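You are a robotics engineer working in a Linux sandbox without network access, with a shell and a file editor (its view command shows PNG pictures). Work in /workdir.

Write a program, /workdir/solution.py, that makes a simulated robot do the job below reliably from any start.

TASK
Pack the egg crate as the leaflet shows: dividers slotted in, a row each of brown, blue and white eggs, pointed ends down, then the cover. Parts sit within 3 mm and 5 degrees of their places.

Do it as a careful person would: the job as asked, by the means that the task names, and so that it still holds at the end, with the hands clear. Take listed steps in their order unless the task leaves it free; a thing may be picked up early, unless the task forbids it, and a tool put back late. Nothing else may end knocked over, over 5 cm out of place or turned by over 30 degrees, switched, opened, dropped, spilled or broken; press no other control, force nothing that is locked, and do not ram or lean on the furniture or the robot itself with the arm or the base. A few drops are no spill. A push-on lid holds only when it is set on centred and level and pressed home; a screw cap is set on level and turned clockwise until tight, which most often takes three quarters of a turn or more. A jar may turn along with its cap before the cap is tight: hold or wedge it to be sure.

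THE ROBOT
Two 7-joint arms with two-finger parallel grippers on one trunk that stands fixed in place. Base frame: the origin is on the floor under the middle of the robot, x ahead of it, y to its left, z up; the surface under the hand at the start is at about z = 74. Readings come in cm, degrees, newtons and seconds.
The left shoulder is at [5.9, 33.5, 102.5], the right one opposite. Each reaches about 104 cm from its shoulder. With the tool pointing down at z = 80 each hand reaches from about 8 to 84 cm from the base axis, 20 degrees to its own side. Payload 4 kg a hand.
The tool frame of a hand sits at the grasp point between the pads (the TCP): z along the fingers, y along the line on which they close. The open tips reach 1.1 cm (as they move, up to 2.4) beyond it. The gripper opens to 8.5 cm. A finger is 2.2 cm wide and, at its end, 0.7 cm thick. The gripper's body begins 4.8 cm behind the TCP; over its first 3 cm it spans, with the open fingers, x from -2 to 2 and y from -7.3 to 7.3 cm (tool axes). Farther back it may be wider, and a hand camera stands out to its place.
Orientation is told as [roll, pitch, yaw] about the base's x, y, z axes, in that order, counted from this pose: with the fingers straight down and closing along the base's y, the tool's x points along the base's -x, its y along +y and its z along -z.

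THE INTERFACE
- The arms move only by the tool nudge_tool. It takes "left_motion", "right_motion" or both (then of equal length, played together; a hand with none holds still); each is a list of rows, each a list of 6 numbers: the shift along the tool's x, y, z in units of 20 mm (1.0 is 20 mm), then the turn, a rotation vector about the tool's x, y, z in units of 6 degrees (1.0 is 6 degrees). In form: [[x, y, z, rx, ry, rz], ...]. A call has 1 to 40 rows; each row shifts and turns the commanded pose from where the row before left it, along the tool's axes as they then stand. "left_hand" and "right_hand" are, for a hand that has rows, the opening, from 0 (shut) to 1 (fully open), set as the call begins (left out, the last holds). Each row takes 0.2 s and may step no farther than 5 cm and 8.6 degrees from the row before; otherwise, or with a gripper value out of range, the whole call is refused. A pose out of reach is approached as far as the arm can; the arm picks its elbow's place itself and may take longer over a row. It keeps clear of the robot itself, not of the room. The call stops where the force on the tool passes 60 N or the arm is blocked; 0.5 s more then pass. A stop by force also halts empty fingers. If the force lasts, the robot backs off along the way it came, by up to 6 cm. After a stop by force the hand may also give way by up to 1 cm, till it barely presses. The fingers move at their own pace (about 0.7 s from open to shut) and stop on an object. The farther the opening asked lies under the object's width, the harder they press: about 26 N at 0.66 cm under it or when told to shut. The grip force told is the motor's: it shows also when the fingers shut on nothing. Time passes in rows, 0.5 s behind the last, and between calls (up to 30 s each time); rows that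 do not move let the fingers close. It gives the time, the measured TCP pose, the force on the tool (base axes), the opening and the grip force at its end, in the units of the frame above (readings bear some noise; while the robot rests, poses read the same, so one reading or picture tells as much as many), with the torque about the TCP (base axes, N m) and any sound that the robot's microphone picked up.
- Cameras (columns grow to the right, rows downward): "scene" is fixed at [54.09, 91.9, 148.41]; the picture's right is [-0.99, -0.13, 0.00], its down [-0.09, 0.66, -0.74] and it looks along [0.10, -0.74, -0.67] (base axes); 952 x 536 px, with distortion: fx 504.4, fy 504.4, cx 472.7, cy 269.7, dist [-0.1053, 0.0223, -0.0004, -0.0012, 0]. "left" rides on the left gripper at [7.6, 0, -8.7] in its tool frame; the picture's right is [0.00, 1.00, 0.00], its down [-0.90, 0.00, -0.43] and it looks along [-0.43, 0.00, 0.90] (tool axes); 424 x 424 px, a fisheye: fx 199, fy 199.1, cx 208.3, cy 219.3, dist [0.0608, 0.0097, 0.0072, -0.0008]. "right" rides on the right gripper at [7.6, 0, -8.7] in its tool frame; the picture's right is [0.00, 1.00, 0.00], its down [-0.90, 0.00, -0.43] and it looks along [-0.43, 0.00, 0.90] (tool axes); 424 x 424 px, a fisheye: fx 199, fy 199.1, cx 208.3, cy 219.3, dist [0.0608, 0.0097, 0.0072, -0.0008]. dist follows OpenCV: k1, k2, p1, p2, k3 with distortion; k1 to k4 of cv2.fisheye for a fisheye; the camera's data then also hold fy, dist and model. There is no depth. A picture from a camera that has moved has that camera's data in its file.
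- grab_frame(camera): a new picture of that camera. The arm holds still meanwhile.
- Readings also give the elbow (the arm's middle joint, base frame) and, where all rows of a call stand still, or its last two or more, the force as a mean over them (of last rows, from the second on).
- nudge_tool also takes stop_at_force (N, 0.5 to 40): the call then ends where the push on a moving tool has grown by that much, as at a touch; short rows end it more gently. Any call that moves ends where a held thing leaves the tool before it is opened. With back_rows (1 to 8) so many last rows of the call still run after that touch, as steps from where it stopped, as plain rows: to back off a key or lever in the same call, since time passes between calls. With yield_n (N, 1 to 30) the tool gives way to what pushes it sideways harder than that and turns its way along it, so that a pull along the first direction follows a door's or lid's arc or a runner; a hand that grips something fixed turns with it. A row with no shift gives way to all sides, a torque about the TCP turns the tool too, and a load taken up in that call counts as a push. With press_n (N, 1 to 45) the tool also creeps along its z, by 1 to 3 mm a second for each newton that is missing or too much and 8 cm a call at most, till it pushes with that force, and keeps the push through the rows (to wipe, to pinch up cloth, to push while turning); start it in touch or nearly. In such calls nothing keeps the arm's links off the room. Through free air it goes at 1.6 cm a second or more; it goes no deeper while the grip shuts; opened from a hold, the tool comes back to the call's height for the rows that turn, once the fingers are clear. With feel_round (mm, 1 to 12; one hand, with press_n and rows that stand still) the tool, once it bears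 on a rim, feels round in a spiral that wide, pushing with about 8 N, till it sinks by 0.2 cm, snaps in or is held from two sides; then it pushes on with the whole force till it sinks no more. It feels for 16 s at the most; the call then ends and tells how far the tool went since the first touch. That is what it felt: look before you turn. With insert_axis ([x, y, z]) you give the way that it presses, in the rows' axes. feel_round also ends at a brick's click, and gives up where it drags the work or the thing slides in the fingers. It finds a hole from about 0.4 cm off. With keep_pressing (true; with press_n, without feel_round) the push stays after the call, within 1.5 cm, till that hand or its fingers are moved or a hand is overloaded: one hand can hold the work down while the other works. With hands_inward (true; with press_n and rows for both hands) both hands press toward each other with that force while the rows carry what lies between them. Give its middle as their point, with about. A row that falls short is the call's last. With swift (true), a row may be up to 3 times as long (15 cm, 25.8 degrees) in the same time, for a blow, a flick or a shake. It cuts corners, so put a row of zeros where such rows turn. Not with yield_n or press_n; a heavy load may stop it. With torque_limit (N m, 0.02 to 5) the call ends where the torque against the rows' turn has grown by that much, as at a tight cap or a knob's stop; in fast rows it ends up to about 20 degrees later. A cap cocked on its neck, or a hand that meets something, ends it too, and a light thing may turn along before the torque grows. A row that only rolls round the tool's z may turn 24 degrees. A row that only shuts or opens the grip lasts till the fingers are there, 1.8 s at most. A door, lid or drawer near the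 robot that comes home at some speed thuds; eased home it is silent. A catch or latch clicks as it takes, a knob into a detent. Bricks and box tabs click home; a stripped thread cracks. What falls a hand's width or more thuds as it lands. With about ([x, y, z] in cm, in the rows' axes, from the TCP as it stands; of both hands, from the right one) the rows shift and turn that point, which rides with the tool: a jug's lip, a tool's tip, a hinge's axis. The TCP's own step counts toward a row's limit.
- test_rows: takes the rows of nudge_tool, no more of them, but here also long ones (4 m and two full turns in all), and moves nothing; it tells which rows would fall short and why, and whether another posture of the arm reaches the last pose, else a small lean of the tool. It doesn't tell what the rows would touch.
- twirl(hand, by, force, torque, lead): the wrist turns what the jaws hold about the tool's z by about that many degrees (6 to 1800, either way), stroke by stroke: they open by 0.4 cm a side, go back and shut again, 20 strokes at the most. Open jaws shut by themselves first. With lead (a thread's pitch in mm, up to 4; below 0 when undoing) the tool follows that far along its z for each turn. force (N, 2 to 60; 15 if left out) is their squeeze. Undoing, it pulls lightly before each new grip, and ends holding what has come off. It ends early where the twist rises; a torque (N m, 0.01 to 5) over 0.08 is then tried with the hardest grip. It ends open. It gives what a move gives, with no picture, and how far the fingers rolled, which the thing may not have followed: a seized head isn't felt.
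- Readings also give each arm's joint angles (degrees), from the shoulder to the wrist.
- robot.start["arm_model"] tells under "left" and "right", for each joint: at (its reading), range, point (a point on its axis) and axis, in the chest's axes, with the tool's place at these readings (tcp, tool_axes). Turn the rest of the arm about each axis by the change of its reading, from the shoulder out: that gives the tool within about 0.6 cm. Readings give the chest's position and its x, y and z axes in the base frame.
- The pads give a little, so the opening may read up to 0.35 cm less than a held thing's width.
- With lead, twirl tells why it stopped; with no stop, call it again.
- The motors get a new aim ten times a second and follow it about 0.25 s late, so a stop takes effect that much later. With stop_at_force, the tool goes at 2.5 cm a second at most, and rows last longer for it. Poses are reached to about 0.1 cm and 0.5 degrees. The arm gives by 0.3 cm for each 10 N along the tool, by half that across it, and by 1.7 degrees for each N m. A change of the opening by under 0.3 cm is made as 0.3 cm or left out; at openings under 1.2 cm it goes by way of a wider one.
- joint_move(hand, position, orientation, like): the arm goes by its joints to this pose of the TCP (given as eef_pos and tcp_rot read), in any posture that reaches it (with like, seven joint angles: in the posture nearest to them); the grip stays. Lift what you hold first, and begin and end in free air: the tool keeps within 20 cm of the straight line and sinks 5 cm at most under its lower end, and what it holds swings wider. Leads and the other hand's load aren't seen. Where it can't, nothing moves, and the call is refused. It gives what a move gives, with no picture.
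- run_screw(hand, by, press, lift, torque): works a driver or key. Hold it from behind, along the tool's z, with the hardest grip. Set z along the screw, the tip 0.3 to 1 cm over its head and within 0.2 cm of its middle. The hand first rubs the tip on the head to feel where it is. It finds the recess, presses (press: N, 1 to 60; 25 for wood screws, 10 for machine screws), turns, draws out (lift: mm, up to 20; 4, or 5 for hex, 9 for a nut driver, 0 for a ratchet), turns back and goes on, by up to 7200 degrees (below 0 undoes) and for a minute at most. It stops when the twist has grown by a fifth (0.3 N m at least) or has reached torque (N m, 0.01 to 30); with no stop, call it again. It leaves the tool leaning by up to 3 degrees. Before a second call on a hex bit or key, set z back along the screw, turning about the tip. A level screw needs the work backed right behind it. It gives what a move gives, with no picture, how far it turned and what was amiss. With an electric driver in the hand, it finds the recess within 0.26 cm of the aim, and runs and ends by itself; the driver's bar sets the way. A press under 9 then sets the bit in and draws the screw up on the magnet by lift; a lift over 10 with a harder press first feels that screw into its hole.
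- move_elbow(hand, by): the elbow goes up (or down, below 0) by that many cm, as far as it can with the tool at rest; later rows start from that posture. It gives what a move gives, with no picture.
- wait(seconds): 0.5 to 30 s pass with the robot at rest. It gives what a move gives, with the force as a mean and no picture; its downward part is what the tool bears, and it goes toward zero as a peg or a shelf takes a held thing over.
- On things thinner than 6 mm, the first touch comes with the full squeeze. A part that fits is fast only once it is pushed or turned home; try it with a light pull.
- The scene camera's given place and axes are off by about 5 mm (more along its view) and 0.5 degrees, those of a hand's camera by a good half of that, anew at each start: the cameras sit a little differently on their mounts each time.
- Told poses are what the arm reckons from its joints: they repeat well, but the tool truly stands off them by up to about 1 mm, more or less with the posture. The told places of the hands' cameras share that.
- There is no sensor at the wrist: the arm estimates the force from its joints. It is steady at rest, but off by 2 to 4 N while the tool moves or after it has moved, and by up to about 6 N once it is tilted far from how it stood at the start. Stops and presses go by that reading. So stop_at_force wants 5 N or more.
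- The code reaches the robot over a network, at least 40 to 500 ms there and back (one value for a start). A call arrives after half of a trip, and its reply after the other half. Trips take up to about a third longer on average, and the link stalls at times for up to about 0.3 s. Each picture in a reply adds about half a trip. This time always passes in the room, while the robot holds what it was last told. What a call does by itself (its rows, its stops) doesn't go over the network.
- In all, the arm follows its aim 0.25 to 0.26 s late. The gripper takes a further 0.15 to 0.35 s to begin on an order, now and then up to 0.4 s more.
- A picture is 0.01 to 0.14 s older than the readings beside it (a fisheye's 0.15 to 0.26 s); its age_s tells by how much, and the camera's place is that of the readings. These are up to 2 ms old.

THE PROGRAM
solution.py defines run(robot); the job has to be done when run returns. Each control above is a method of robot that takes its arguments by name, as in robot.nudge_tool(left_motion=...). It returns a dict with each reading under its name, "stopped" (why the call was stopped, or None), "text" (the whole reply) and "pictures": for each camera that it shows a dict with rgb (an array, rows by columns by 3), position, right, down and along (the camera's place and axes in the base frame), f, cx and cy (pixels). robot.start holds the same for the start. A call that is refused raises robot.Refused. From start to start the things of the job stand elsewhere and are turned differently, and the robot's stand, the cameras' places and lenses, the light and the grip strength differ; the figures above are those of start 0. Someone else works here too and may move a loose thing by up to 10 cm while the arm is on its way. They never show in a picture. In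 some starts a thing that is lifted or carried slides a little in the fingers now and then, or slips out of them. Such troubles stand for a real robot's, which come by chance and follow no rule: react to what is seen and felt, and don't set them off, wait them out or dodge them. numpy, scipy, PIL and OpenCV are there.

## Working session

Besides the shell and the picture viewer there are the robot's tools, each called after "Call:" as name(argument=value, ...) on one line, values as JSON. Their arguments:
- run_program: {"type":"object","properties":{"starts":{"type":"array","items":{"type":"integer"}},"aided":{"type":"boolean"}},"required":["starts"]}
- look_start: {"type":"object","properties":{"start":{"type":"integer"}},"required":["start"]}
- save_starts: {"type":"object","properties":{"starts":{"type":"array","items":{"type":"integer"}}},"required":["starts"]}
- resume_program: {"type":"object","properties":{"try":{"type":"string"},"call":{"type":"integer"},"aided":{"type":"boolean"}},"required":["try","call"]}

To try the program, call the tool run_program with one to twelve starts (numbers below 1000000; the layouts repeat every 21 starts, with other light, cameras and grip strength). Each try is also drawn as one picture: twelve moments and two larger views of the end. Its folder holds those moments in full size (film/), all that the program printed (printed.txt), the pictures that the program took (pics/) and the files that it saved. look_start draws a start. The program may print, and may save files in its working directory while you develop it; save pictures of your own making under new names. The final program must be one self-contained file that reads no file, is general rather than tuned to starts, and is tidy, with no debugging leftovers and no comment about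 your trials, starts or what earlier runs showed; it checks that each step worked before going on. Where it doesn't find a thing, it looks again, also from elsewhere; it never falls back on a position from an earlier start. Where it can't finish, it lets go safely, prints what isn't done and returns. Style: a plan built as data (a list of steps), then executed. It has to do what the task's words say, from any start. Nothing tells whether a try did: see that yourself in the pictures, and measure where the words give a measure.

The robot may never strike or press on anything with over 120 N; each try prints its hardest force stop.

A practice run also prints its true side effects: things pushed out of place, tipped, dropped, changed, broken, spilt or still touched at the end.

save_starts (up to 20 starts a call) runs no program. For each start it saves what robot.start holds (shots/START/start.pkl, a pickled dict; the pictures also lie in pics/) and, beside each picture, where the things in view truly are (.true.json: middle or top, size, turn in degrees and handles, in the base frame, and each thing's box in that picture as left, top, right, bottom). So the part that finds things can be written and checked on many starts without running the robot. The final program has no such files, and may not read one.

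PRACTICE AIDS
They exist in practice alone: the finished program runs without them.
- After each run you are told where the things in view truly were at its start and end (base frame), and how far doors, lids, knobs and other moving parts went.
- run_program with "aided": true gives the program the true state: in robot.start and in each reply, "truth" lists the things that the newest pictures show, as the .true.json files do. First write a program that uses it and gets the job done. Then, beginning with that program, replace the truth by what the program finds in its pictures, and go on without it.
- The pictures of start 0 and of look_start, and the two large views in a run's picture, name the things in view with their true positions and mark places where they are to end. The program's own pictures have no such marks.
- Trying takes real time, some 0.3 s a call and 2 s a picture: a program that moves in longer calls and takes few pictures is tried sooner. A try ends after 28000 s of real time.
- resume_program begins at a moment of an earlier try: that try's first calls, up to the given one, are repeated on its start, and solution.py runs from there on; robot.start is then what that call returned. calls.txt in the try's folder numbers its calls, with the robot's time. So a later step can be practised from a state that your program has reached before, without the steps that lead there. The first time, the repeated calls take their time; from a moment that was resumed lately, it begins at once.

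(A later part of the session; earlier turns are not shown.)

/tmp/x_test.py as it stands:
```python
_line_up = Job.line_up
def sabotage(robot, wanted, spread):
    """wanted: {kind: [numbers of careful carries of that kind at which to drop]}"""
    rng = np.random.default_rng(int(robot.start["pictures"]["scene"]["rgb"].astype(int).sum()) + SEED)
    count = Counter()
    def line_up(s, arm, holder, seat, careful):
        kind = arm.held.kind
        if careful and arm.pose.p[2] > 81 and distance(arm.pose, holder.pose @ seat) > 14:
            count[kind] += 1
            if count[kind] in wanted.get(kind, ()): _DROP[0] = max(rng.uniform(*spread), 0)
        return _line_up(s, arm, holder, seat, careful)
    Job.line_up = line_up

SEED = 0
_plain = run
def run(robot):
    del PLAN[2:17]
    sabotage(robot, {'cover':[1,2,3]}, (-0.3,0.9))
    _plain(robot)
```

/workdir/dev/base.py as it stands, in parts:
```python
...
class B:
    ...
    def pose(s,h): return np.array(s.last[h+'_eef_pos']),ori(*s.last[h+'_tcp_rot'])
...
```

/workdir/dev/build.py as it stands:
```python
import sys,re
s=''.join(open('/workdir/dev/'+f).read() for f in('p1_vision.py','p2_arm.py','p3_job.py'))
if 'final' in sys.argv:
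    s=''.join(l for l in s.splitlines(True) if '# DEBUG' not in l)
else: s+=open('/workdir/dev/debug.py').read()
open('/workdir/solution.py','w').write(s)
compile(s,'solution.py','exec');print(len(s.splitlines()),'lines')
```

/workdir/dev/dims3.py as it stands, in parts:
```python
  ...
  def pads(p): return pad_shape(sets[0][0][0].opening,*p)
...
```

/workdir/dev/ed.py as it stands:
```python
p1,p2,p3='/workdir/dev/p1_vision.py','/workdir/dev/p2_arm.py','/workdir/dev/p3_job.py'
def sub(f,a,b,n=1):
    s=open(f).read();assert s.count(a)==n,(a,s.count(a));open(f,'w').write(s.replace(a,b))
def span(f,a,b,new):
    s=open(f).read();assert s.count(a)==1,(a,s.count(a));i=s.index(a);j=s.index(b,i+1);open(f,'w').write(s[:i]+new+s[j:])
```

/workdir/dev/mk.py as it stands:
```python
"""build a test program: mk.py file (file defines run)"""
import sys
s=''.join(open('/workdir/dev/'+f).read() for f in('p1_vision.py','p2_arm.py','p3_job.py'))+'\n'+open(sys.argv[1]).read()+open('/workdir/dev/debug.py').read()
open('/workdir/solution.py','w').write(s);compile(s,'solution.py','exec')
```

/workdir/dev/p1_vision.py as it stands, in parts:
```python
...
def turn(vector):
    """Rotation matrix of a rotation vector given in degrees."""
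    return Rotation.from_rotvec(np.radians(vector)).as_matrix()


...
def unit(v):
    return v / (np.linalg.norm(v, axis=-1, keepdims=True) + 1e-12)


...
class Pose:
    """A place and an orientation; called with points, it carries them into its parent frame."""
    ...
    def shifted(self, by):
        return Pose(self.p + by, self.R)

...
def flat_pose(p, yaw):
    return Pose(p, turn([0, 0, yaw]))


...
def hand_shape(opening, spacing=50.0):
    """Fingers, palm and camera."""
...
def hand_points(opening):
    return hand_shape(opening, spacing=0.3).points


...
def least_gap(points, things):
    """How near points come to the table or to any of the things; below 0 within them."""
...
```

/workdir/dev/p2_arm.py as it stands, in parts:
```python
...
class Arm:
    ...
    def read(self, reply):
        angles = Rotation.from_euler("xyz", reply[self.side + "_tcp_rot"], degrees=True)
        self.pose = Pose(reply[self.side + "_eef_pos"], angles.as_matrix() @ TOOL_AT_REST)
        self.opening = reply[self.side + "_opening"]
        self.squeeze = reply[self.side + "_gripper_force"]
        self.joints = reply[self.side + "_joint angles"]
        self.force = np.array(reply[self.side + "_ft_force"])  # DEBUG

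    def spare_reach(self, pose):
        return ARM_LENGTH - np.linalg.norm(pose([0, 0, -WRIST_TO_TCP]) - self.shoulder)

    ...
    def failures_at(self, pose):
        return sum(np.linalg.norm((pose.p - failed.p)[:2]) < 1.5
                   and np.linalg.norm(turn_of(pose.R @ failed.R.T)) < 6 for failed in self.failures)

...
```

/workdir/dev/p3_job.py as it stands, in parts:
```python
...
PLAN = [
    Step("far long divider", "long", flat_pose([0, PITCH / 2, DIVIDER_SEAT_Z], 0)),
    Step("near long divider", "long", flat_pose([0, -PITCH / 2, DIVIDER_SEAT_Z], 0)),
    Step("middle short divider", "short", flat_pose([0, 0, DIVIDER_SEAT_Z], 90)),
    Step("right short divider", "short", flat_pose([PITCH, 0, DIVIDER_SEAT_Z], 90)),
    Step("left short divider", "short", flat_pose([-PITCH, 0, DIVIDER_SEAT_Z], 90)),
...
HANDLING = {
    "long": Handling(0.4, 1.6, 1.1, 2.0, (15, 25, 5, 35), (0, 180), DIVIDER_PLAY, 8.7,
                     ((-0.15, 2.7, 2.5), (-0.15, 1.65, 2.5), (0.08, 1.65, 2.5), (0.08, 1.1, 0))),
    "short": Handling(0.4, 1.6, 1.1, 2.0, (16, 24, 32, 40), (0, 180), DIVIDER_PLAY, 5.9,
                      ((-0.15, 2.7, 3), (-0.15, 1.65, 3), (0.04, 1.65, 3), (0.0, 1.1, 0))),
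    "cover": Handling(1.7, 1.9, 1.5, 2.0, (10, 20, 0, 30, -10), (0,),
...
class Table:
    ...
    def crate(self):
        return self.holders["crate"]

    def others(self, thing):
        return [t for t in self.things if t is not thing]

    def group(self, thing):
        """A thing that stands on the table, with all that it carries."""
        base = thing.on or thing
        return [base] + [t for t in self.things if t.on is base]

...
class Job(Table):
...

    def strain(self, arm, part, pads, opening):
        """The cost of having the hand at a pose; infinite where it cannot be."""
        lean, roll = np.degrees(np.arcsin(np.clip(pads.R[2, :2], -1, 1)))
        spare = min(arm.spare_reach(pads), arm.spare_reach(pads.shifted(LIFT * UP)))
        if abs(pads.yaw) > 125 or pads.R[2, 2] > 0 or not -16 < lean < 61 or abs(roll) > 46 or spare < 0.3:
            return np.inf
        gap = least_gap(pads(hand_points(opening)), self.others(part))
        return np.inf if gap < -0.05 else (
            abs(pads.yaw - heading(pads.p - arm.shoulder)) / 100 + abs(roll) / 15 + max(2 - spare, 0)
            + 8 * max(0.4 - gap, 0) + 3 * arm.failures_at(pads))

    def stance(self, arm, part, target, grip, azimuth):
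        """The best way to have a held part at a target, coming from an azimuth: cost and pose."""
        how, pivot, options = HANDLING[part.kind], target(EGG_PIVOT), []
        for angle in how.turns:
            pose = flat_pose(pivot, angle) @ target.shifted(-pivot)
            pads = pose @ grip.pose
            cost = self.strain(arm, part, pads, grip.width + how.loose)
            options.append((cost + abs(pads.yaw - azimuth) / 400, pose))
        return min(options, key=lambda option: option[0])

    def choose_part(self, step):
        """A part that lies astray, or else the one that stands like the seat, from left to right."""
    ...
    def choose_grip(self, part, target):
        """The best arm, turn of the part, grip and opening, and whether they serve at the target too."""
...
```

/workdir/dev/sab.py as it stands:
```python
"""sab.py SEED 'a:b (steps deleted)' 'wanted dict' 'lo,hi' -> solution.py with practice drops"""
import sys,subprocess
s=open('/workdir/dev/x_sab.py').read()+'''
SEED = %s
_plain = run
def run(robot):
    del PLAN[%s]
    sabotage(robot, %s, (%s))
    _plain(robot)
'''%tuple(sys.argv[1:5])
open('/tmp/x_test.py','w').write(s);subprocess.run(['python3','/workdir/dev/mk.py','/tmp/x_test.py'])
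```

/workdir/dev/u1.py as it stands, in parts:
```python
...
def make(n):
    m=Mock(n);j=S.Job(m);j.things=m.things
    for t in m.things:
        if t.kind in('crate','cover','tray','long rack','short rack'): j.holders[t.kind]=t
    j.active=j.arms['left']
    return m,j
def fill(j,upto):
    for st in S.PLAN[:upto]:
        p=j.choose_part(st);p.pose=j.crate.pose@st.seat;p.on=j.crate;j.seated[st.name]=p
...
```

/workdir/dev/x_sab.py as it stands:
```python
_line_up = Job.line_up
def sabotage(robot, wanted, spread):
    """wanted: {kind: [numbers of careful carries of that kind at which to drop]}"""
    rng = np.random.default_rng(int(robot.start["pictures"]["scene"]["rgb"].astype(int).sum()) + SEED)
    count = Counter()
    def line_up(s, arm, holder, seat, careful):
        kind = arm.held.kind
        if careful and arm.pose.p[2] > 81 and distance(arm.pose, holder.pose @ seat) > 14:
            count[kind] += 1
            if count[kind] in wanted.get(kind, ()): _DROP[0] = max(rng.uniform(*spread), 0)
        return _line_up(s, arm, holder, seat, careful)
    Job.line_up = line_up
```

```bash
cd /workdir; cat dev/u1.py | head -40; cat > dev/u8.py <<'EOF'
from u1 import *
S.note=lambda *a:None
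import functools
for spacing in (0.3,0.23):
    S.hand_points=functools.lru_cache(lambda o:S.hand_shape(o,spacing=spacing).points)
    m,j=make(9);j.crate.pose=S.flat_pose([68.29,14.28,73.97],-88.6);fill(j,9)
    st=S.PLAN[8];p=j.seated[st.name];c=(j.crate.pose@st.seat).p
    for pos in ([73.91,6.11,77.75],[73.83,5.99,77.78],[73.88,6.06,77.81]):
      for lean in (5,9,14):
        d=S.unit((np.array(pos)-c)*(1,1,0));p.pose=S.Pose(pos,S.turn(lean*np.cross(S.UP,d)));p.astray=True;p.on=None
        t=time.time();ch=j.choose_grip(p,j.crate.pose@st.seat);T=time.time()-t
        if ch:
            arm,angle,grip,opening,direct=ch;pads=p.pose@S.flat_pose([0,0,0],angle)@grip.pose
            print(spacing,lean,arm.side,'%.1f'%grip.cost,opening,direct,pads,'gap %.2f fine %.2f'%(S.least_gap(pads(S.hand_points(opening)),j.others(p)),S.least_gap(pads(S.hand_shape(opening,.05).points),j.others(p))),'%.1fs'%T)
        else: print(spacing,lean,None,'%.1fs'%T)
EOF
cd dev; python3 u8.py
```

```text
import sys;sys.path.insert(0,'/workdir/dev')
from mock import *
import time
def make(n):
    m=Mock(n);j=S.Job(m);j.things=m.things
    for t in m.things:
        if t.kind in('crate','cover','tray','long rack','short rack'): j.holders[t.kind]=t
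    j.active=j.arms['left']
    return m,j
def fill(j,upto):
    for st in S.PLAN[:upto]:
        p=j.choose_part(st);p.pose=j.crate.pose@st.seat;p.on=j.crate;j.seated[st.name]=p
if __name__=='__main__':
    m,j=make(0);fill(j,17)
    for st in S.PLAN[5:17]:
        p=j.seated[st.name];p.astray=True;p.on=None;t=time.time()
        print(st.name,end=' ');c=j.choose_grip(p,j.crate.pose@st.seat);print(bool(c),'%.1f s'%(time.time()-t))
        p.astray=False;p.on=j.crate
0.3 5 left 9.5 5.5 True <73.88 6.12 79.61 y-30.1 t165.0> gap 0.05 fine 0.05 2.3s
0.3 9 right 0.0 4.85 True <73.70 5.72 79.26 y95.1 t148.1> gap -0.04 fine -0.09 2.5s
0.3 14 left 7.5 4.85 True <73.56 7.10 79.29 y-102.1 t132.4> gap -0.00 fine -0.05 2.8s
0.3 5 right 1.4 5.5 True <73.70 5.66 79.31 y92.7 t151.1> gap -0.05 fine -0.05 2.0s
0.3 9 left 8.5 4.85 True <73.37 6.06 79.59 y-32.4 t152.3> gap -0.00 fine -0.02 2.6s
0.3 14 left 8.5 4.85 True <73.22 6.04 79.54 y-34.2 t147.7> gap -0.03 fine -0.09 2.9s
0.3 5 left 9.5 5.5 True <73.83 6.03 79.67 y-30.4 t165.2> gap 0.12 fine 0.10 2.1s
0.3 9 right 0.7 4.85 True <73.50 5.50 79.23 y82.6 t138.5> gap -0.05 fine -0.09 2.7s
0.3 14 left 9.5 5.5 True <73.55 6.08 79.64 y-31.4 t156.3> gap -0.04 fine -0.04 3.1s
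0.23 5 left 9.5 5.5 True <73.88 6.12 79.61 y-30.1 t165.0> gap 0.05 fine 0.05 2.9s
0.23 9 left 0.0 4.85 True <73.70 6.71 79.19 y-96.2 t140.3> gap -0.05 fine -0.06 2.9s
0.23 14 left 7.5 4.85 True <73.56 7.10 79.29 y-102.1 t132.4> gap -0.04 fine -0.05 3.3s
0.23 5 right 1.4 5.5 True <73.70 5.66 79.31 y92.7 t151.1> gap -0.05 fine -0.05 2.4s
0.23 9 right 0.0 4.85 True <73.60 5.47 79.25 y96.4 t143.0> gap -0.05 fine -0.07 3.1s
0.23 14 right 7.5 4.85 True <73.43 5.13 79.38 y101.8 t136.6> gap -0.03 fine -0.07 3.7s
0.23 5 left 9.5 5.5 True <73.83 6.03 79.67 y-30.4 t165.2> gap 0.11 fine 0.10 3.0s
0.23 9 left 9.5 5.5 True <73.70 6.05 79.66 y-30.8 t161.3> gap 0.04 fine 0.03 3.3s
0.23 14 left 9.5 5.5 True <73.55 6.08 79.64 y-31.4 t156.3> gap -0.02 fine -0.04 3.6s
```

```bash
cd /workdir; python3 - <<'EOF'
import sys;sys.path.insert(0,'dev')
from ed import *
sub(p1,'hand_shape(opening, spacing=0.3).points','hand_shape(opening, spacing=0.23).points')
sub(p3,'''            + 8 * max(0.4 - gap, 0) + 3 * arm.failures_at(pads))''','''            + 8 * max(0.4 - gap, 0) + 60 * max(0.06 - gap, 0) + 3 * arm.failures_at(pads))''')
EOF
python3 dev/build.py; cd dev; sed -i 's/for spacing in (0.3,0.23)/for spacing in (0.23,)/' u8.py; python3 u8.py; cat > u9.py <<'EOF'
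from u1 import *
S.note=lambda *a:None
for n in (0,2,9,11):
    m,j=make(n);row=[]
    for st in S.PLAN:
        p=j.choose_part(st);t=time.time();arm,angle,grip,opening,direct=j.choose_grip(p,j.crate.pose@st.seat);T=time.time()-t
        p.pose=p.pose@S.flat_pose([0,0,0],angle);pads=p.pose@grip.pose;g0=S.least_gap(pads(S.hand_points(opening)),j.others(p))
        c,pose=j.stance(arm,p,j.crate.pose@st.seat,grip,pads.yaw)
        g1=S.least_gap((pose@grip.pose)(S.hand_points(grip.width+S.HANDLING[p.kind].loose)),j.others(p))
        row.append('%s%.2f/%.2f'%(arm.side[0],g0,g1));j.active=arm
        p.pose=j.crate.pose@st.seat;p.on=j.crate;j.seated[st.name]=p
    print(n,' '.join(row),'%.1f'%T)
EOF
python3 u9.py
```

```text
1853 lines
0.23 5 left 9.5 5.5 True <73.88 6.12 79.61 y-30.1 t165.0> gap 0.05 fine 0.05 2.8s
0.23 9 right 2.1 4.85 True <73.71 5.46 79.17 y97.2 t138.4> gap -0.05 fine -0.06 3.2s
0.23 14 left 10.5 5.5 False <73.90 6.08 79.61 y-30.1 t166.0> gap 0.07 fine 0.07 5.7s
0.23 5 right 1.4 5.5 True <73.70 5.66 79.31 y92.7 t151.1> gap -0.05 fine -0.05 2.8s
0.23 9 right 0.0 4.85 True <73.60 5.47 79.25 y96.4 t143.0> gap -0.05 fine -0.07 3.4s
0.23 14 right 7.5 4.85 True <73.43 5.13 79.38 y101.8 t136.6> gap -0.03 fine -0.07 6.0s
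0.23 5 left 9.5 5.5 True <73.83 6.03 79.67 y-30.4 t165.2> gap 0.11 fine 0.10 2.8s
0.23 9 left 9.5 5.5 True <73.70 6.05 79.66 y-30.8 t161.3> gap 0.04 fine 0.03 3.0s
0.23 14 left 9.5 4.85 True <73.55 6.08 79.64 y-31.4 t156.3> gap 0.07 fine 0.04 3.3s
0 l0.19/0.08 l0.19/0.08 l0.19/0.08 l0.19/0.08 l0.19/0.08 l0.69/0.06 l0.03/0.03 r1.49/0.06 r0.55/0.06 r0.69/0.06 r0.92/0.06 r0.55/0.06 l0.84/0.06 l1.04/0.06 l1.45/0.09 r1.49/0.06 r1.45/0.09 l5.60/4.59 0.0
2 l0.19/0.08 r0.19/0.08 l0.19/0.08 l0.19/0.08 l0.19/0.08 l0.69/0.06 l0.69/0.06 l0.55/0.06 r0.69/0.06 r0.69/0.06 r1.49/0.06 r0.55/0.06 r1.34/0.06 r1.34/0.06 l1.45/0.09 l1.49/0.06 r1.45/0.09 l5.60/4.59 0.0
9 l0.19/0.08 l0.19/0.08 l0.19/0.08 l0.19/0.08 l0.19/0.08 l0.69/0.06 l0.69/0.06 l0.69/0.06 r0.55/0.06 r1.49/0.06 r0.55/0.06 r1.49/0.06 l1.49/0.06 l0.69/0.06 l1.45/0.09 l1.49/0.06 r1.45/0.09 l5.60/4.59 0.0
11 l0.19/0.08 l0.19/0.08 l0.19/0.08 l0.19/0.08 l0.19/0.08 l0.55/0.06 l0.55/0.06 l0.69/0.06 l0.69/0.06 l1.45/0.04 r0.55/0.06 r0.55/0.06 r0.55/0.06 r0.55/0.06 l1.45/0.09 l1.49/0.06 r1.45/0.09 l5.60/4.59 0.0
```

```bash
cd /workdir; python3 - <<'EOF'
import sys;sys.path.insert(0,'dev')
from ed import *
sub(p3,'''    def strain(self, arm, part, pads, opening):
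        """The cost of having the hand at a pose; infinite where it cannot be."""''','''    def strain(self, arm, part, pads, opening, overlap=0.0):
        """The cost of having the hand at a pose; infinite where it cannot be."""''')
sub(p3,'return np.inf if gap < -0.05 else (','return np.inf if gap < -overlap else (')
sub(p3,'cost = self.strain(arm, part, pads, grip.width + how.loose)','cost = self.strain(arm, part, pads, grip.width + how.loose, overlap=0.05)')
EOF
python3 dev/build.py; cd dev; python3 u8.py; cat > u10.py <<'EOF'
from u1 import *
S.note=lambda *a:None
low=[]
for n in range(21):
    m,j=make(n)
    for st in S.PLAN:
        p=j.choose_part(st);arm,angle,grip,opening,direct=j.choose_grip(p,j.crate.pose@st.seat)
        p.pose=p.pose@S.flat_pose([0,0,0],angle);pads=p.pose@grip.pose;g0=S.least_gap(pads(S.hand_points(opening)),j.others(p))
        c,pose=j.stance(arm,p,j.crate.pose@st.seat,grip,pads.yaw)
        g1=S.least_gap((pose@grip.pose)(S.hand_points(grip.width+S.HANDLING[p.kind].loose)),j.others(p))
        if g0<0.15 or g1<0.05: print(n,st.name,arm.side,'grip',grip.cost,'gaps %.2f %.2f'%(g0,g1),pads,pose@grip.pose,'spare %.1f %.1f'%(arm.spare_reach(pads),arm.spare_reach(pose@grip.pose)))
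        j.active=arm;p.pose=j.crate.pose@st.seat;p.on=j.crate;j.seated[st.name]=p
EOF
python3 u10.py
```

```text
1853 lines
0.23 5 left 9.5 5.5 True <73.88 6.12 79.61 y-30.1 t165.0> gap 0.05 fine 0.05 2.9s
0.23 9 left 10.5 5.5 False <74.04 6.01 79.61 y-30.0 t171.0> gap 0.14 fine 0.13 5.9s
0.23 14 left 10.5 5.5 False <73.90 6.08 79.61 y-30.1 t166.0> gap 0.07 fine 0.07 5.9s
0.23 5 left 9.5 5.5 True <73.78 5.91 79.64 y-30.6 t165.7> gap 0.00 fine 0.00 2.9s
0.23 9 left 8.5 4.85 True <73.37 6.06 79.59 y-32.4 t152.3> gap 0.01 fine -0.02 3.4s
0.23 14 None 8.0s
0.23 5 left 9.5 5.5 True <73.83 6.03 79.67 y-30.4 t165.2> gap 0.11 fine 0.10 2.8s
0.23 9 left 9.5 5.5 True <73.70 6.05 79.66 y-30.8 t161.3> gap 0.04 fine 0.03 3.3s
0.23 14 left 9.5 4.85 True <73.55 6.08 79.64 y-31.4 t156.3> gap 0.07 fine 0.04 3.6s
0 brown egg 1 left grip 0.7 gaps 0.03 0.03 <77.43 -22.53 79.24 y-44.1 t140.0> <77.69 21.25 79.24 y-54.2 t140.0> spare 2.3 13.1
4 brown egg 4 right grip 0.0 gaps 0.37 0.04 <76.04 -19.88 79.29 y49.8 t145.0> <79.34 6.79 79.29 y54.5 t145.0> spare 14.5 5.0
5 white egg 2 left grip 0.0 gaps 1.45 0.04 <75.95 -18.58 79.29 y-41.5 t145.0> <66.06 19.16 79.29 y-44.7 t145.0> spare 3.6 25.7
10 brown egg 3 right grip 0.0 gaps 0.61 0.04 <76.39 -19.69 79.29 y-27.6 t145.0> <78.36 10.51 79.29 y51.6 t145.0> spare 14.2 4.9
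11 blue egg 3 left grip 0.0 gaps 1.45 0.04 <68.94 -28.10 79.29 y-37.9 t145.0> <68.38 12.04 79.29 y-43.0 t145.0> spare 2.8 23.0
13 brown egg 2 right grip 0.7 gaps 0.43 0.03 <74.58 -27.92 79.24 y32.3 t140.0> <77.20 19.18 79.24 y51.2 t140.0> spare 21.1 3.6
13 brown egg 3 right grip 0.0 gaps 0.61 0.04 <68.29 -28.10 79.29 y32.3 t145.0> <77.88 13.71 79.29 y51.2 t145.0> spare 25.6 3.8
13 white egg 2 left grip 0.0 gaps 0.37 0.04 <74.49 -20.85 79.29 y-42.7 t145.0> <66.07 18.76 79.29 y-38.8 t145.0> spare 3.5 26.9
14 brown egg 2 left grip 0.0 gaps 0.37 0.04 <76.87 -13.94 79.29 y-49.0 t145.0> <77.17 17.32 79.29 y-40.9 t145.0> spare 4.9 15.2
18 brown egg 2 right grip 0.0 gaps 0.37 0.04 <77.92 -19.54 79.29 y49.2 t145.0> <75.42 17.63 79.29 y40.6 t145.0> spare 12.6 4.5
```

```bash
cd /workdir; python3 - <<'EOF'
import sys;sys.path.insert(0,'dev')
from ed import *
sub(p3,'def strain(self, arm, part, pads, opening, overlap=0.0):','def strain(self, arm, part, pads, opening):')
sub(p3,'return np.inf if gap < -overlap else (','return np.inf if gap < (-0.05 if part.on else 0) else (')
sub(p3,'grip.width + how.loose, overlap=0.05)','grip.width + how.loose)')
EOF
python3 dev/build.py; cd dev; cat > u11.py <<'EOF'
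from u1 import *
S.note=lambda *a:None
from multiprocessing import Pool
def one(k):
    rng=np.random.default_rng(k);n=k%21;m,j=make(n)
    name=['tray','crate','tray','cover','long rack','short rack'][(k//21)%6];h=j.holders[name];g=j.group(h);old=[t.pose for t in g]
    for _ in range(200):
        d=S.turn([0,0,rng.uniform(0,360)])@[rng.uniform(4,10),0,0];mv=S.flat_pose(old[0].p+d,rng.uniform(-15,15))@S.Pose(-old[0].p)
        for t,p in zip(g,old): t.pose=mv@p
        pts=np.vstack([t.pose(t.shape.points) for t in g])
        if pts[:,0].min()>41 and pts[:,0].max()<91 and S.least_gap(pts[::3]+[0,0,.3],[t for t in j.things if t not in g])>0.2: break
    else: return None
    for st in S.PLAN:
        for _ in range(6):
            if st.kind in S.DIVIDERS and j.crate.pose.p[0]>S.TOO_FAR_X: ch=None;p=j.crate
            else: p=j.choose_part(st);ch=j.choose_grip(p,j.crate.pose@st.seat)
            if ch: break
            t=next((t for t in (p,j.crate) if t.kind in S.HOOKS and t.pose.p[0]>S.NEAR_ENOUGH_X),None)
            if not t: return (k,name,np.round(d,1),st.name,p.pose.p,j.crate.pose)
            w=-t.pose.R[:,1]*S.PULL
            for u in j.group(t): u.pose=u.pose.shifted(w)
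        j.active=ch[0];p.pose=j.crate.pose@st.seat;p.on=j.crate;j.seated[st.name]=p
    return 'ok'
if __name__=='__main__':
    R=Pool(6).map(one,range(252))
    print(sum(r=='ok' for r in R if isinstance(r,str)),sum(r is None for r in R))
    for r in R:
        if isinstance(r,tuple): print(*r)
EOF
nproc; OMP_NUM_THREADS=1 timeout 560 python3 u11.py
```

```text
1853 lines
2
```

```bash
cd /workdir/dev; python3 - <<'EOF'
s=open('u11.py').read()
s=s[:s.index("if __name__")]+'''if __name__=='__main__':
    for k in range(int(sys.argv[1]),int(sys.argv[2])):
        t=time.time();r=one(k);print(k,'%.0fs'%(time.time()-t),*(r[1:] if isinstance(r,tuple) else [r]),flush=True)
'''
open('u11.py','w').write(s)
EOF
OMP_NUM_THREADS=1 nohup python3 u11.py 0 126 > /tmp/u11.txt 2>&1 &
sleep 120; cat /tmp/u11.txt
```

```text
0 5s ok
1 5s ok
2 5s ok
3 5s ok
4 3s ok
5 4s ok
6 5s ok
7 5s ok
8 4s ok
9 5s ok
10 4s ok
11 5s ok
12 6s ok
13 4s ok
14 4s ok
15 5s ok
16 4s ok
17 5s ok
18 0s tray [-6.7  4.9  0. ] left short divider [51.88 -5.41 75.7 ] <70.00 15.59 74.00 y-94.4 t0.0>
19 5s ok
20 6s ok
21 5s ok
22 6s ok
23 5s ok
24 5s ok
```

```bash
cd /workdir; python3 dev/sab.py 1 "18:" "{'brown':[2],'blue':[3],'white':[2,5]}" "-0.6,0.5"; cat dev/sum.py dev/ev.sh
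```

```text
"""sum.py PREFIX: prints, stops, and true tilts / seat errors at the last time each part was seen"""
import sys,glob,re,pickle,numpy as np
for d in sorted(glob.glob('/workdir/runs/%s_*'%sys.argv[1]),key=lambda s:int(s.split('start')[-1].split('_')[0]) if 'start' in s else 0):
    try: L=open(d+'/notes.txt').read().split('\n')
    except Exception: print(d,'no notes');continue
    print('==',d.split('/')[-1],'inspections',sum('INSPECT' in l for l in L))
    last=None;n=0
    for l in L:
        if l.startswith(('PRINT','Traceback')) or '!!' in l or 'Error' in l:
            if l==last: continue
            print('  ',l.strip()[:150]);last=l
    f=lambda pat:np.array([float(x) for l in L for x in re.findall(pat,l)])
    for name,pat in(('div',r'sits (?:long|short) (-?[\d.]+)'),('egg1',r'sits \w+ t([\d.]+) [\d.]+/\d\d '),('egg4',r'sits \w+ t([\d.]+) [\d.]+/\d\d\d '),('tray',r'^   tilt ([\d.]+)')):
        v=f(pat)
        if len(v): print('   %s n%d %.2f..%.2f'%(name,len(v),v.min(),v.max()),end='')
    print('  ',[l.strip()[11:] for l in L if 'sits cover' in l])
#!/bin/bash
# ev.sh RUN [lines] [nth drop]: the notes from a drop on, without routine lines
awk -v n=${3:-1} '/dropped on purpose|left the tool/{f++} f>=n' /workdir/runs/$1/notes.txt | grep -v "agree\|^   hold\|entry\|overhang\|on edge\|in hand \[\|sits\|^STEP" | awk '/picture/{split($0,a," ");p=a[2];next} {if(p!="")printf "[%s]",p; p=""; print}' | cut -c1-${W:-175} | head -${2:-30}
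```

Call:
run_program(starts=[2,4,5,7])

```text
start 2: the program ran to its end; ended at 1409 s after 659 calls; force stops 0; side effects: none; picture: runs/024_start2/film.png
truly, at the start (base frame, cm): egg crate middle [68.5, 13.3, 75.7], turned -90.0 degrees; long divider middle [48.7, 31.8, 75.7], turned -67.0 degrees; long divider middle [51.8, 33.1, 75.7], turned -67.0 degrees; short divider middle [45.5, -9.0, 75.7], turned -93.0 degrees; short divider middle [48.9, -9.2, 75.7], turned -93.0 degrees; short divider middle [52.3, -9.4, 75.7], turned -93.0 degrees; white egg middle [70.3, -28.6, 77.4], turned -92.0 degrees; white egg middle [64.7, -9.1, 77.4], turned -92.0 degrees; white egg middle [77.0, -22.4, 77.4], turned -92.0 degrees; white egg middle [70.8, -15.8, 77.4], turned -92.0 degrees; blue egg middle [64.2, -21.9, 77.4], turned -92.0 degrees; blue egg middle [76.7, -28.8, 77.4], turned -92.0 degrees; blue egg middle [71.1, -9.4, 77.4], turned -92.0 degrees; blue egg middle [77.2, -16.0, 77.4], turned -92.0 degrees; brown egg middle [70.6, -22.2, 77.4], turned -92.0 degrees; brown egg middle [64.4, -15.5, 77.4], turned -92.0 degrees
truly, at the end (base frame, cm): egg crate middle [68.6, 13.4, 75.7], turned -89.0 degrees; long divider middle [65.8, 13.3, 76.5], turned -89.0 degrees; long divider middle [71.4, 13.4, 76.5], turned -89.0 degrees; short divider middle [68.5, 19.0, 76.5], turned 1.0 degrees; short divider middle [68.6, 13.4, 76.5], turned 1.0 degrees; short divider middle [68.7, 7.8, 76.5], turned 1.0 degrees; white egg middle [63.1, 4.9, 77.4], turned 15.0 degrees; white egg middle [62.9, 21.7, 77.4], turned 169.0 degrees; white egg middle [63.0, 10.5, 77.4], turned -56.0 degrees; white egg middle [62.9, 16.1, 77.4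], turned -101.0 degrees; blue egg middle [68.6, 10.6, 77.4], turned -93.0 degrees; blue egg middle [68.7, 5.0, 77.4], turned -78.0 degrees; blue egg middle [68.5, 21.8, 77.4], turned -101.0 degrees; blue egg middle [68.6, 16.2, 77.4], turned -98.0 degrees; brown egg middle [74.2, 10.7, 77.4], turned -89.0 degrees; brown egg middle [74.1, 16.3, 77.4], turned -94.0 degrees

start 4: the program ran to its end; ended at 1157 s after 658 calls; force stops 0; side effects: none; picture: runs/024_start4/film.png
truly, at the start (base frame, cm): egg crate middle [72.1, 15.8, 75.7], turned -83.0 degrees; long divider middle [49.6, 29.6, 75.7], turned -87.0 degrees; long divider middle [53.0, 29.8, 75.7], turned -87.0 degrees; short divider middle [48.0, -7.6, 75.7], turned -95.0 degrees; short divider middle [51.3, -7.9, 75.7], turned -95.0 degrees; short divider middle [54.7, -8.2, 75.7], turned -95.0 degrees; white egg middle [71.8, -27.1, 77.4], turned -89.0 degrees; white egg middle [65.1, -8.0, 77.4], turned -89.0 degrees; white egg middle [78.1, -20.6, 77.4], turned -89.0 degrees; white egg middle [71.6, -14.3, 77.4], turned -89.0 degrees; blue egg middle [65.3, -20.8, 77.4], turned -89.0 degrees; blue egg middle [78.2, -27.0, 77.4], turned -89.0 degrees; blue egg middle [71.5, -7.9, 77.4], turned -89.0 degrees; blue egg middle [78.0, -14.2, 77.4], turned -89.0 degrees; brown egg middle [71.7, -20.7, 77.4], turned -89.0 degrees; brown egg middle [65.2, -14.4, 77.4], turned -89.0 degrees
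truly, at the end (base frame, cm): egg crate middle [72.4, 15.9, 75.7], turned -84.0 degrees; long divider middle [69.6, 15.6, 76.5], turned -84.0 degrees; long divider middle [75.2, 16.2, 76.5], turned -84.0 degrees; short divider middle [71.8, 21.5, 76.5], turned 6.0 degrees; short divider middle [72.4, 15.9, 76.5], turned 6.0 degrees; short divider middle [73.0, 10.3, 76.5], turned 7.0 degrees; white egg middle [67.8, 6.9, 77.4], turned -97.0 degrees; white egg middle [65.8, 23.6, 77.4], turned -102.0 degrees; white egg middle [67.1, 12.5, 77.4], turned -50.0 degrees; white egg middle [66.5, 18.1, 77.4], turned -95.0 degrees; blue egg middle [72.7, 13.1, 77.4], turned -77.0 degrees; blue egg middle [73.3, 7.6, 77.4], turned -95.0 degrees; blue egg middle [71.4, 24.3, 77.4], turned -117.0 degrees; blue egg middle [72.1, 18.7, 77.4], turned 175.0 degrees; brown egg middle [78.3, 13.8, 77.4], turned -72.0 degrees; brown egg middle [77.6, 19.3, 77.4], turned -95.0 degrees

start 5: the program ran to its end; ended at 1124 s after 774 calls; force stops 0; side effects: none; picture: runs/024_start5/film.png
truly, at the start (base frame, cm): egg crate middle [70.5, 15.6, 75.7], turned -82.0 degrees; long divider middle [48.3, 40.1, 75.7], turned -72.0 degrees; long divider middle [51.6, 41.2, 75.7], turned -72.0 degrees; short divider middle [46.5, -7.5, 75.7], turned -97.0 degrees; short divider middle [49.9, -7.9, 75.7], turned -97.0 degrees; short divider middle [53.3, -8.3, 75.7], turned -97.0 degrees; white egg middle [69.3, -26.3, 77.4], turned -94.0 degrees; white egg middle [64.0, -6.7, 77.4], turned -94.0 degrees; white egg middle [76.0, -20.3, 77.4], turned -94.0 degrees; white egg middle [70.0, -13.5, 77.4], turned -94.0 degrees; blue egg middle [63.3, -19.5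, 77.4], turned -94.0 degrees; blue egg middle [75.6, -26.7, 77.4], turned -94.0 degrees; blue egg middle [70.4, -7.1, 77.4], turned -94.0 degrees; blue egg middle [76.4, -13.9, 77.4], turned -94.0 degrees; brown egg middle [69.6, -19.9, 77.4], turned -94.0 degrees; brown egg middle [63.7, -13.1, 77.4], turned -94.0 degrees
truly, at the end (base frame, cm): egg crate middle [70.6, 15.5, 75.7], turned -82.0 degrees; long divider middle [67.9, 15.1, 76.5], turned -82.0 degrees; long divider middle [73.4, 15.9, 76.5], turned -82.0 degrees; short divider middle [69.9, 21.1, 76.5], turned 8.0 degrees; short divider middle [70.6, 15.5, 76.5], turned 8.0 degrees; short divider middle [71.4, 10.0, 76.5], turned 8.0 degrees; white egg middle [62.4, -26.3, 77.4], turned 131.0 degrees; white egg middle [63.9, 23.1, 77.4], turned -12.0 degrees; white egg middle [65.5, 12.0, 77.4], turned -48.0 degrees; white egg middle [64.7, 17.5, 77.4], turned -93.0 degrees; blue egg middle [71.0, 12.8, 77.4], turned -84.0 degrees; blue egg middle [71.8, 7.2, 77.4], turned -71.0 degrees; blue egg middle [69.5, 23.9, 77.4], turned -93.0 degrees; blue egg middle [70.2, 18.3, 77.4], turned 154.0 degrees; brown egg middle [76.6, 13.6, 77.4], turned -93.0 degrees; brown egg middle [75.8, 19.1, 77.4], turned -81.0 degrees
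Not done: white egg 4, cover

start 7: the program ran to its end; ended at 2051 s after 1199 calls; force stops 0; side effects: none; picture: runs/024_start7/film.png
truly, at the start (base frame, cm): egg crate middle [71.7, 14.3, 75.7], turned -98.0 degrees; long divider middle [48.6, 38.2, 75.7], turned -104.0 degrees; long divider middle [51.9, 37.4, 75.7], turned -104.0 degrees; short divider middle [47.9, 5.2, 75.7], turned -82.0 degrees; short divider middle [51.3, 5.6, 75.7], turned -82.0 degrees; short divider middle [54.7, 6.1, 75.7], turned -82.0 degrees; white egg middle [68.3, -28.2, 77.4], turned -93.0 degrees; white egg middle [62.9, -8.7, 77.4], turned -93.0 degrees; white egg middle [75.0, -22.1, 77.4], turned -93.0 degrees; white egg middle [69.0, -15.4, 77.4], turned -93.0 degrees; blue egg middle [62.2, -21.5, 77.4], turned -93.0 degrees; blue egg middle [74.7, -28.5, 77.4], turned -93.0 degrees; blue egg middle [69.3, -9.0, 77.4], turned -93.0 degrees; blue egg middle [75.3, -15.7, 77.4], turned -93.0 degrees; brown egg middle [68.6, -21.8, 77.4], turned -93.0 degrees; brown egg middle [62.6, -15.1, 77.4], turned -93.0 degrees
truly, at the end (base frame, cm): egg crate middle [71.7, 14.4, 75.7], turned -98.0 degrees; long divider middle [74.5, 14.0, 76.5], turned 82.0 degrees; long divider middle [68.9, 14.7, 76.5], turned -98.0 degrees; short divider middle [70.9, 8.9, 76.5], turned -8.0 degrees; short divider middle [71.7, 14.4, 76.5], turned -8.0 degrees; short divider middle [72.5, 19.9, 76.5], turned -8.0 degrees; white egg middle [68.3, -28.2, 77.4], turned -93.0 degrees; white egg middle [62.9, -8.7, 77.4], turned -93.0 degrees; white egg middle [75.0, -22.1, 77.4], turned -93.0 degrees; white egg middle [68.9, -15.4, 77.4], turned -93.0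 degrees; blue egg middle [71.3, 11.6, 77.4], turned -64.0 degrees; blue egg middle [70.5, 6.0, 77.4], turned -84.0 degrees; blue egg middle [69.3, -9.0, 77.4], turned -93.0 degrees; blue egg middle [93.0, -12.3, 76.1], turned 163.0 degrees; brown egg middle [76.8, 10.8, 77.4], turned -101.0 degrees; brown egg middle [77.6, 16.4, 77.4], turned -99.0 degrees
Not done: blue egg 2, blue egg 1, white egg 2, white egg 1, white egg 3, white egg 4, cover
```

```bash
cd /workdir; python3 dev/sum.py 024 | cut -c1-130 | uniq -c | cut -c5- | head -120; grep -v " ok" /tmp/u11.txt; wc -l /tmp/u11.txt
```

```text
  1 == 024_start2 inspections 7
  1    !! call 61 t=128.7 stopped: stopped in row 4 (left hand): the held thing left the tool; the commanded pose is now the measured 
  1    PRINT near long divider: it is not in the hand
  1    !! dropped on purpose at <75.86 1.94 86.30 y-36.5 t152.3>
  1    PRINT brown egg 1: it is not in the hand
  1    !! dropped on purpose at <74.90 -8.31 86.50 y43.6 t151.9>
  1    PRINT blue egg 2: it is not in the hand
  1    !! call 380 t=799.7 stopped: stopped in row 5 (left hand): the held thing left the tool; the commanded pose is now the measured
  1    PRINT blue egg 2: it is not in the hand
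  1    !! dropped on purpose at <63.81 -0.48 86.36 y-35.8 t145.1>
  1    PRINT white egg 1: it is not in the hand
  1    !! call 483 t=1025.9 stopped: stopped in row 11 (right hand): the force on the tool changed by as much as was asked; the comman
  1    !! call 502 t=1066.6 stopped: stopped in row 4 (left hand): the held thing left the tool; the commanded pose is now the measure
  1    PRINT white egg 1: it is not in the hand
  1    !! dropped on purpose at <68.29 -20.37 86.47 y9.1 t144.9>
  1    PRINT white egg 4: it is not in the hand
  1    !! call 595 t=1264.3 stopped: stopped in row 8 (right hand): the force on the tool changed by as much as was asked; the command
  1    PRINT white egg 4: it does not sit well
  1    PRINT The crate is packed.
  1    div n7 0.93..0.98   egg1 n13 0.10..4.00   egg4 n43 0.10..6.10   tray n12 0.10..2.40   ['<0.02 -0.03 -0.07 y-0.0 t0.2> 0.81/376'
  1 == 024_start4 inspections 9
  1    !! dropped on purpose at <77.47 4.07 86.33 y-32.9 t152.2>
  1    PRINT brown egg 1: it is not in the hand
  1    PRINT brown egg 4: it does not sit well
  1    PRINT blue egg 4: it does not sit well
  1    !! dropped on purpose at <76.11 -5.82 86.35 y-31.7 t145.0>
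  1    PRINT blue egg 2: it is not in the hand
  1    PRINT blue egg 1: it is not as expected
  1    !! dropped on purpose at <65.06 0.81 86.36 y-32.1 t144.8>
  1    PRINT white egg 1: it is not in the hand
  1    !! call 533 t=934.0 stopped: stopped in row 3 (left hand): the held thing left the tool; the commanded pose is now the measured
  1    PRINT white egg 1: it is not in the hand
  1    !! dropped on purpose at <70.47 -18.65 86.31 y13.0 t145.0>
  1    PRINT white egg 4: it is not in the hand
  1    PRINT The crate is packed.
  1    div n5 0.82..0.96   egg1 n14 0.20..3.90   egg4 n55 0.10..4.00   tray n12 0.10..9.90   ['<0.02 0.05 -0.09 y0.0 t0.6> 0.84/336', 
  1 == 024_start5 inspections 5
  1    !! dropped on purpose at <76.15 1.47 86.49 y-34.4 t151.7>
  1    PRINT brown egg 1: it is not in the hand
  1    PRINT brown egg 4: it does not sit well
  1    !! dropped on purpose at <74.50 -5.19 86.46 y44.7 t152.0>
  1    PRINT blue egg 2: it is not in the hand
  1    !! dropped on purpose at <63.62 2.47 86.42 y-34.4 t144.8>
  1    PRINT white egg 1: it is not in the hand
  1    !! dropped on purpose at <68.04 -17.49 86.37 y22.4 t144.7>
  1    PRINT white egg 4: it is not in the hand
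  1    PRINT white egg 4: it could not be lined up with its seat
  1    PRINT Stopped: gave up on the white egg 4
  1    !! call 770 t=1114.1 stopped: stopped in row 18 (left hand): the force on the tool changed by as much as was asked; the command
  1    PRINT Not done: white egg 4, cover
  1    div n5 0.86..0.98   egg1 n12 0.20..5.50   egg4 n27 0.20..5.60   tray n12 0.20..1.30   []
  1 == 024_start7 inspections 2
  1    !! call 111 t=198.0 stopped: stopped in row 5 (left hand): the held thing left the tool; the commanded pose is now the measured
  1    PRINT left short divider: it is not in the hand
  1    !! call 171 t=289.6 stopped: stopped in row 5 (left hand): the held thing left the tool; the commanded pose is now the measured
  1    PRINT brown egg 1: it is not in the hand
  1    !! dropped on purpose at <69.84 3.70 86.13 y78.9 t161.2>
  1    PRINT brown egg 1: it is not in the hand
  1    !! dropped on purpose at <74.13 -6.79 86.35 y40.7 t152.0>
  1    PRINT blue egg 2: it is not in the hand
  1    PRINT blue egg 2: it is not to be found
  1    PRINT Stopped: gave up on the blue egg 2
  1    PRINT Not done: blue egg 2, blue egg 1, white egg 2, white egg 1, white egg 3, white egg 4, cover
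  1    div n8 0.96..0.99   egg1 n6 0.40..1.90   egg4 n2 0.70..1.50   tray n7 0.20..0.70   []
18 0s tray [-6.7  4.9  0. ] left short divider [51.88 -5.41 75.7 ] <70.00 15.59 74.00 y-94.4 t0.0>
42 1s tray [ 1.  -6.6  0. ] brown egg 1 [ 79.34 -28.26  77.8 ] <71.18 13.35 74.00 y-99.2 t0.0>
69 0s cover [-6.3 -3.5  0. ] far long divider [52.38 33.56 75.7 ] <70.69 13.72 74.00 y-92.6 t0.0>
85 0s long rack [6.6 1.9 0. ] far long divider [59.58 36.06 75.7 ] <70.56 16.75 74.00 y-97.1 t0.0>
93 0s long rack [4.8 6.6 0. ] near long divider [57.95 45.67 75.7 ] <69.85 13.34 74.00 y-87.9 t0.0>
101 0s long rack [ 5.8 -2.1  0. ] far long divider [57.09 34.54 75.7 ] <69.73 12.75 74.00 y-88.8 t0.0>
126 /tmp/u11.txt
```

```bash
cd /workdir; W=200 dev/ev.sh 024_start5 45 4; cat dev/moved.py
```

```text
   !! dropped on purpose at <68.04 -17.49 86.37 y22.4 t144.7>
PRINT white egg 4: it is not in the hand
[146]   recognise white evidence 0.63 <69.86 -13.37 78.31 y59.7 t103.0> score 0.51 <70.37 -13.35 77.35 y-85.2 t121.6> [0.27 0.51 0.2  0.34 0.34 0.03 0.26 0.26 0.32 0.13 0.51 0.51]
   ends lead 1.56
   option 26.01 right turn 105 grip 13.5 <1.57 0.00 0.09 y0.0 t110.0> (5.5, False) <69.48 -13.18 78.63 y4.1 t128.0>
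[147]   measure white <70.38 -13.48 77.35 y167.9 t121.6> 1.00/64 True
   rest 22.2 <8.44 -6.40 3.42 y0.0 t70.0>
[148]   back down [ 0.19 -0.03  0.15] [ 0.9 -1.5  5.9]
[152]   recognise white evidence 0.63 <61.79 -25.97 78.45 y64.3 t122.6> score 0.55 <62.17 -26.03 77.57 y-106.9 t63.3> [0.24 0.26 0.46 0.17 0.1  0.55 0.54 0.31 0.38 0.39 0.31 0.33]
   ends lead 1.36
   option 15.57 left turn 120 grip 10.5 <0.45 0.00 1.81 y0.0 t180.0> (5.5, True) <60.81 -26.46 78.76 y-27.7 t116.7>
[153]   measure white <62.08 -26.18 77.57 y-27.7 t63.3> 1.00/35 True
   .. call 594 left hand out of reach, approached as far as the arm can: row 1 (row 1: the arm would meet the other arm; short by 1.4 cm and 3.0 degrees)
[154]   .. call 596 left hand out of reach, approached as far as the arm can: row 1 (row 1: the arm would meet the other arm; short by 2.9 cm and 6.0 degrees)
[155]   .. call 598 left hand out of reach, approached as far as the arm can: row 1 (row 1: the arm would meet the other arm; short by 2.9 cm and 6.0 degrees)
[156]   .. call 600 left hand out of reach, approached as far as the arm can: row 1 (row 1: the arm would meet the other arm; short by 2.9 cm and 6.0 degrees)
[157]   .. call 602 left hand out of reach, approached as far as the arm can: row 1 (row 1: the arm would meet the other arm; short by 2.9 cm and 6.0 degrees)
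[158]PRINT white egg 4: it could not be lined up with its seat
   rest 12.1 <-9.60 -6.40 3.80 y-0.0 t0.0>
   .. call 604 left hand out of reach, approached as far as the arm can: row 1 (row 1: the arm would meet the other arm; short by 1.0 cm and 0.0 degrees)
   .. call 605 left hand out of reach, approached as far as the arm can: row 1 (row 1: the arm would meet the other arm; short by 2.1 cm and 7.0 degrees)
[159]   .. call 607 left hand out of reach, approached as far as the arm can: row 1 (row 1: the arm would meet the other arm; short by 2.0 cm and 7.0 degrees)
[160]   .. call 609 left hand out of reach, approached as far as the arm can: row 1 (row 1: the arm would meet the other arm; short by 2.0 cm and 7.0 degrees)
[161]   .. call 611 left hand out of reach, approached as far as the arm can: row 1 (row 1: the arm would meet the other arm; short by 2.0 cm and 7.0 degrees)
[162]   .. call 613 left hand out of reach, approached as far as the arm can: row 1 (row 1: the arm would meet the other arm; short by 2.0 cm and 7.0 degrees)
[163]PRINT white egg 4: it could not be lined up with its seat
   rest 12.2 <-9.60 -6.40 3.80 y-0.0 t0.0>
   .. call 615 left hand out of reach, approached as far as the arm can: row 1 (row 1: the arm would meet the other arm; short by 1.2 cm and 0.0 degrees)
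   .. call 616 left hand out of reach, approached as far as the arm can: row 1 (row 1: the arm would meet the other arm; short by 2.0 cm and 7.0 degrees)
[164]   .. call 618 left hand out of reach, approached as far as the arm can: row 1 (row 1: the arm would meet the other arm; short by 2.0 cm and 7.0 degrees)
[165]   .. call 620 left hand out of reach, approached as far as the arm can: row 1 (row 1: the arm would meet the other arm; short by 2.0 cm and 7.0 degrees)
[166]   .. call 622 left hand out of reach, approached as far as the arm can: row 1 (row 1: the arm would meet the other arm; short by 2.0 cm and 7.0 degrees)
[167]   .. call 624 left hand out of reach, approached as far as the arm can: row 1 (row 1: the arm would meet the other arm; short by 2.0 cm and 7.0 degrees)
[168]PRINT white egg 4: it could not be lined up with its seat
   rest 12.2 <-9.60 -6.40 3.80 y-0.0 t0.0>
   .. call 626 left hand out of reach, approached as far as the arm can: row 1 (row 1: the arm would meet the other arm; short by 1.2 cm and 0.0 degrees)
   .. call 627 left hand out of reach, approached as far as the arm can: row 1 (row 1: the arm would meet the other arm; short by 2.0 cm and 7.0 degrees)
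[169]   .. call 629 left hand out of reach, approached as far as the arm can: row 1 (row 1: the arm would meet the other arm; short by 2.0 cm and 7.0 degrees)
[170]   .. call 631 left hand out of reach, approached as far as the arm can: row 1 (row 1: the arm would meet the other arm; short by 2.0 cm and 7.0 degrees)
[171]   .. call 633 left hand out of reach, approached as far as the arm can: row 1 (row 1: the arm would meet the other arm; short by 2.0 cm and 7.0 degrees)
[172]   .. call 635 left hand out of reach, approached as far as the arm can: row 1 (row 1: the arm would meet the other arm; short by 2.0 cm and 7.0 degrees)
[173]PRINT white egg 4: it could not be lined up with its seat
   rest 12.2 <-9.60 -6.40 3.80 y-0.0 t0.0>
   .. call 637 left hand out of reach, approached as far as the arm can: row 1 (row 1: the arm would meet the other arm; short by 1.2 cm and 0.0 degrees)
   .. call 638 left hand out of reach, approached as far as the arm can: row 1 (row 1: the arm would meet the other arm; short by 2.0 cm and 7.0 degrees)
import sys,glob,pickle,numpy as np,os
for d in sorted(glob.glob('/workdir/runs/%s*'%sys.argv[1])):
    if not os.path.exists(d+'/calls.pkl'): continue
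    s,c=pickle.load(open(d+'/calls.pkl','rb'))
    if not s.get('truth'): continue
    prev=s['truth'];out=[]
    for i,x in enumerate(c):
        T=x[2].get('truth')
        if not T or "left_eef_pos" not in x[2]: continue
        tcp=[np.array(x[2][k+'_eef_pos']) for k in('left','right')]
        for t in T:
            same=[p for p in prev if p['name']==t['name']]
            if same:
                dd=min(np.linalg.norm(np.subtract(p['centre'],t['centre'])) for p in same)
                if dd>1 and min(np.linalg.norm(q-t['centre']) for q in tcp)>16 and len(same)==sum(u['name']==t['name'] for u in T): out.append((i,t['name'],round(dd,1)))
        prev=T
    if out: print(os.path.basename(d),len(c),out[:5])
```

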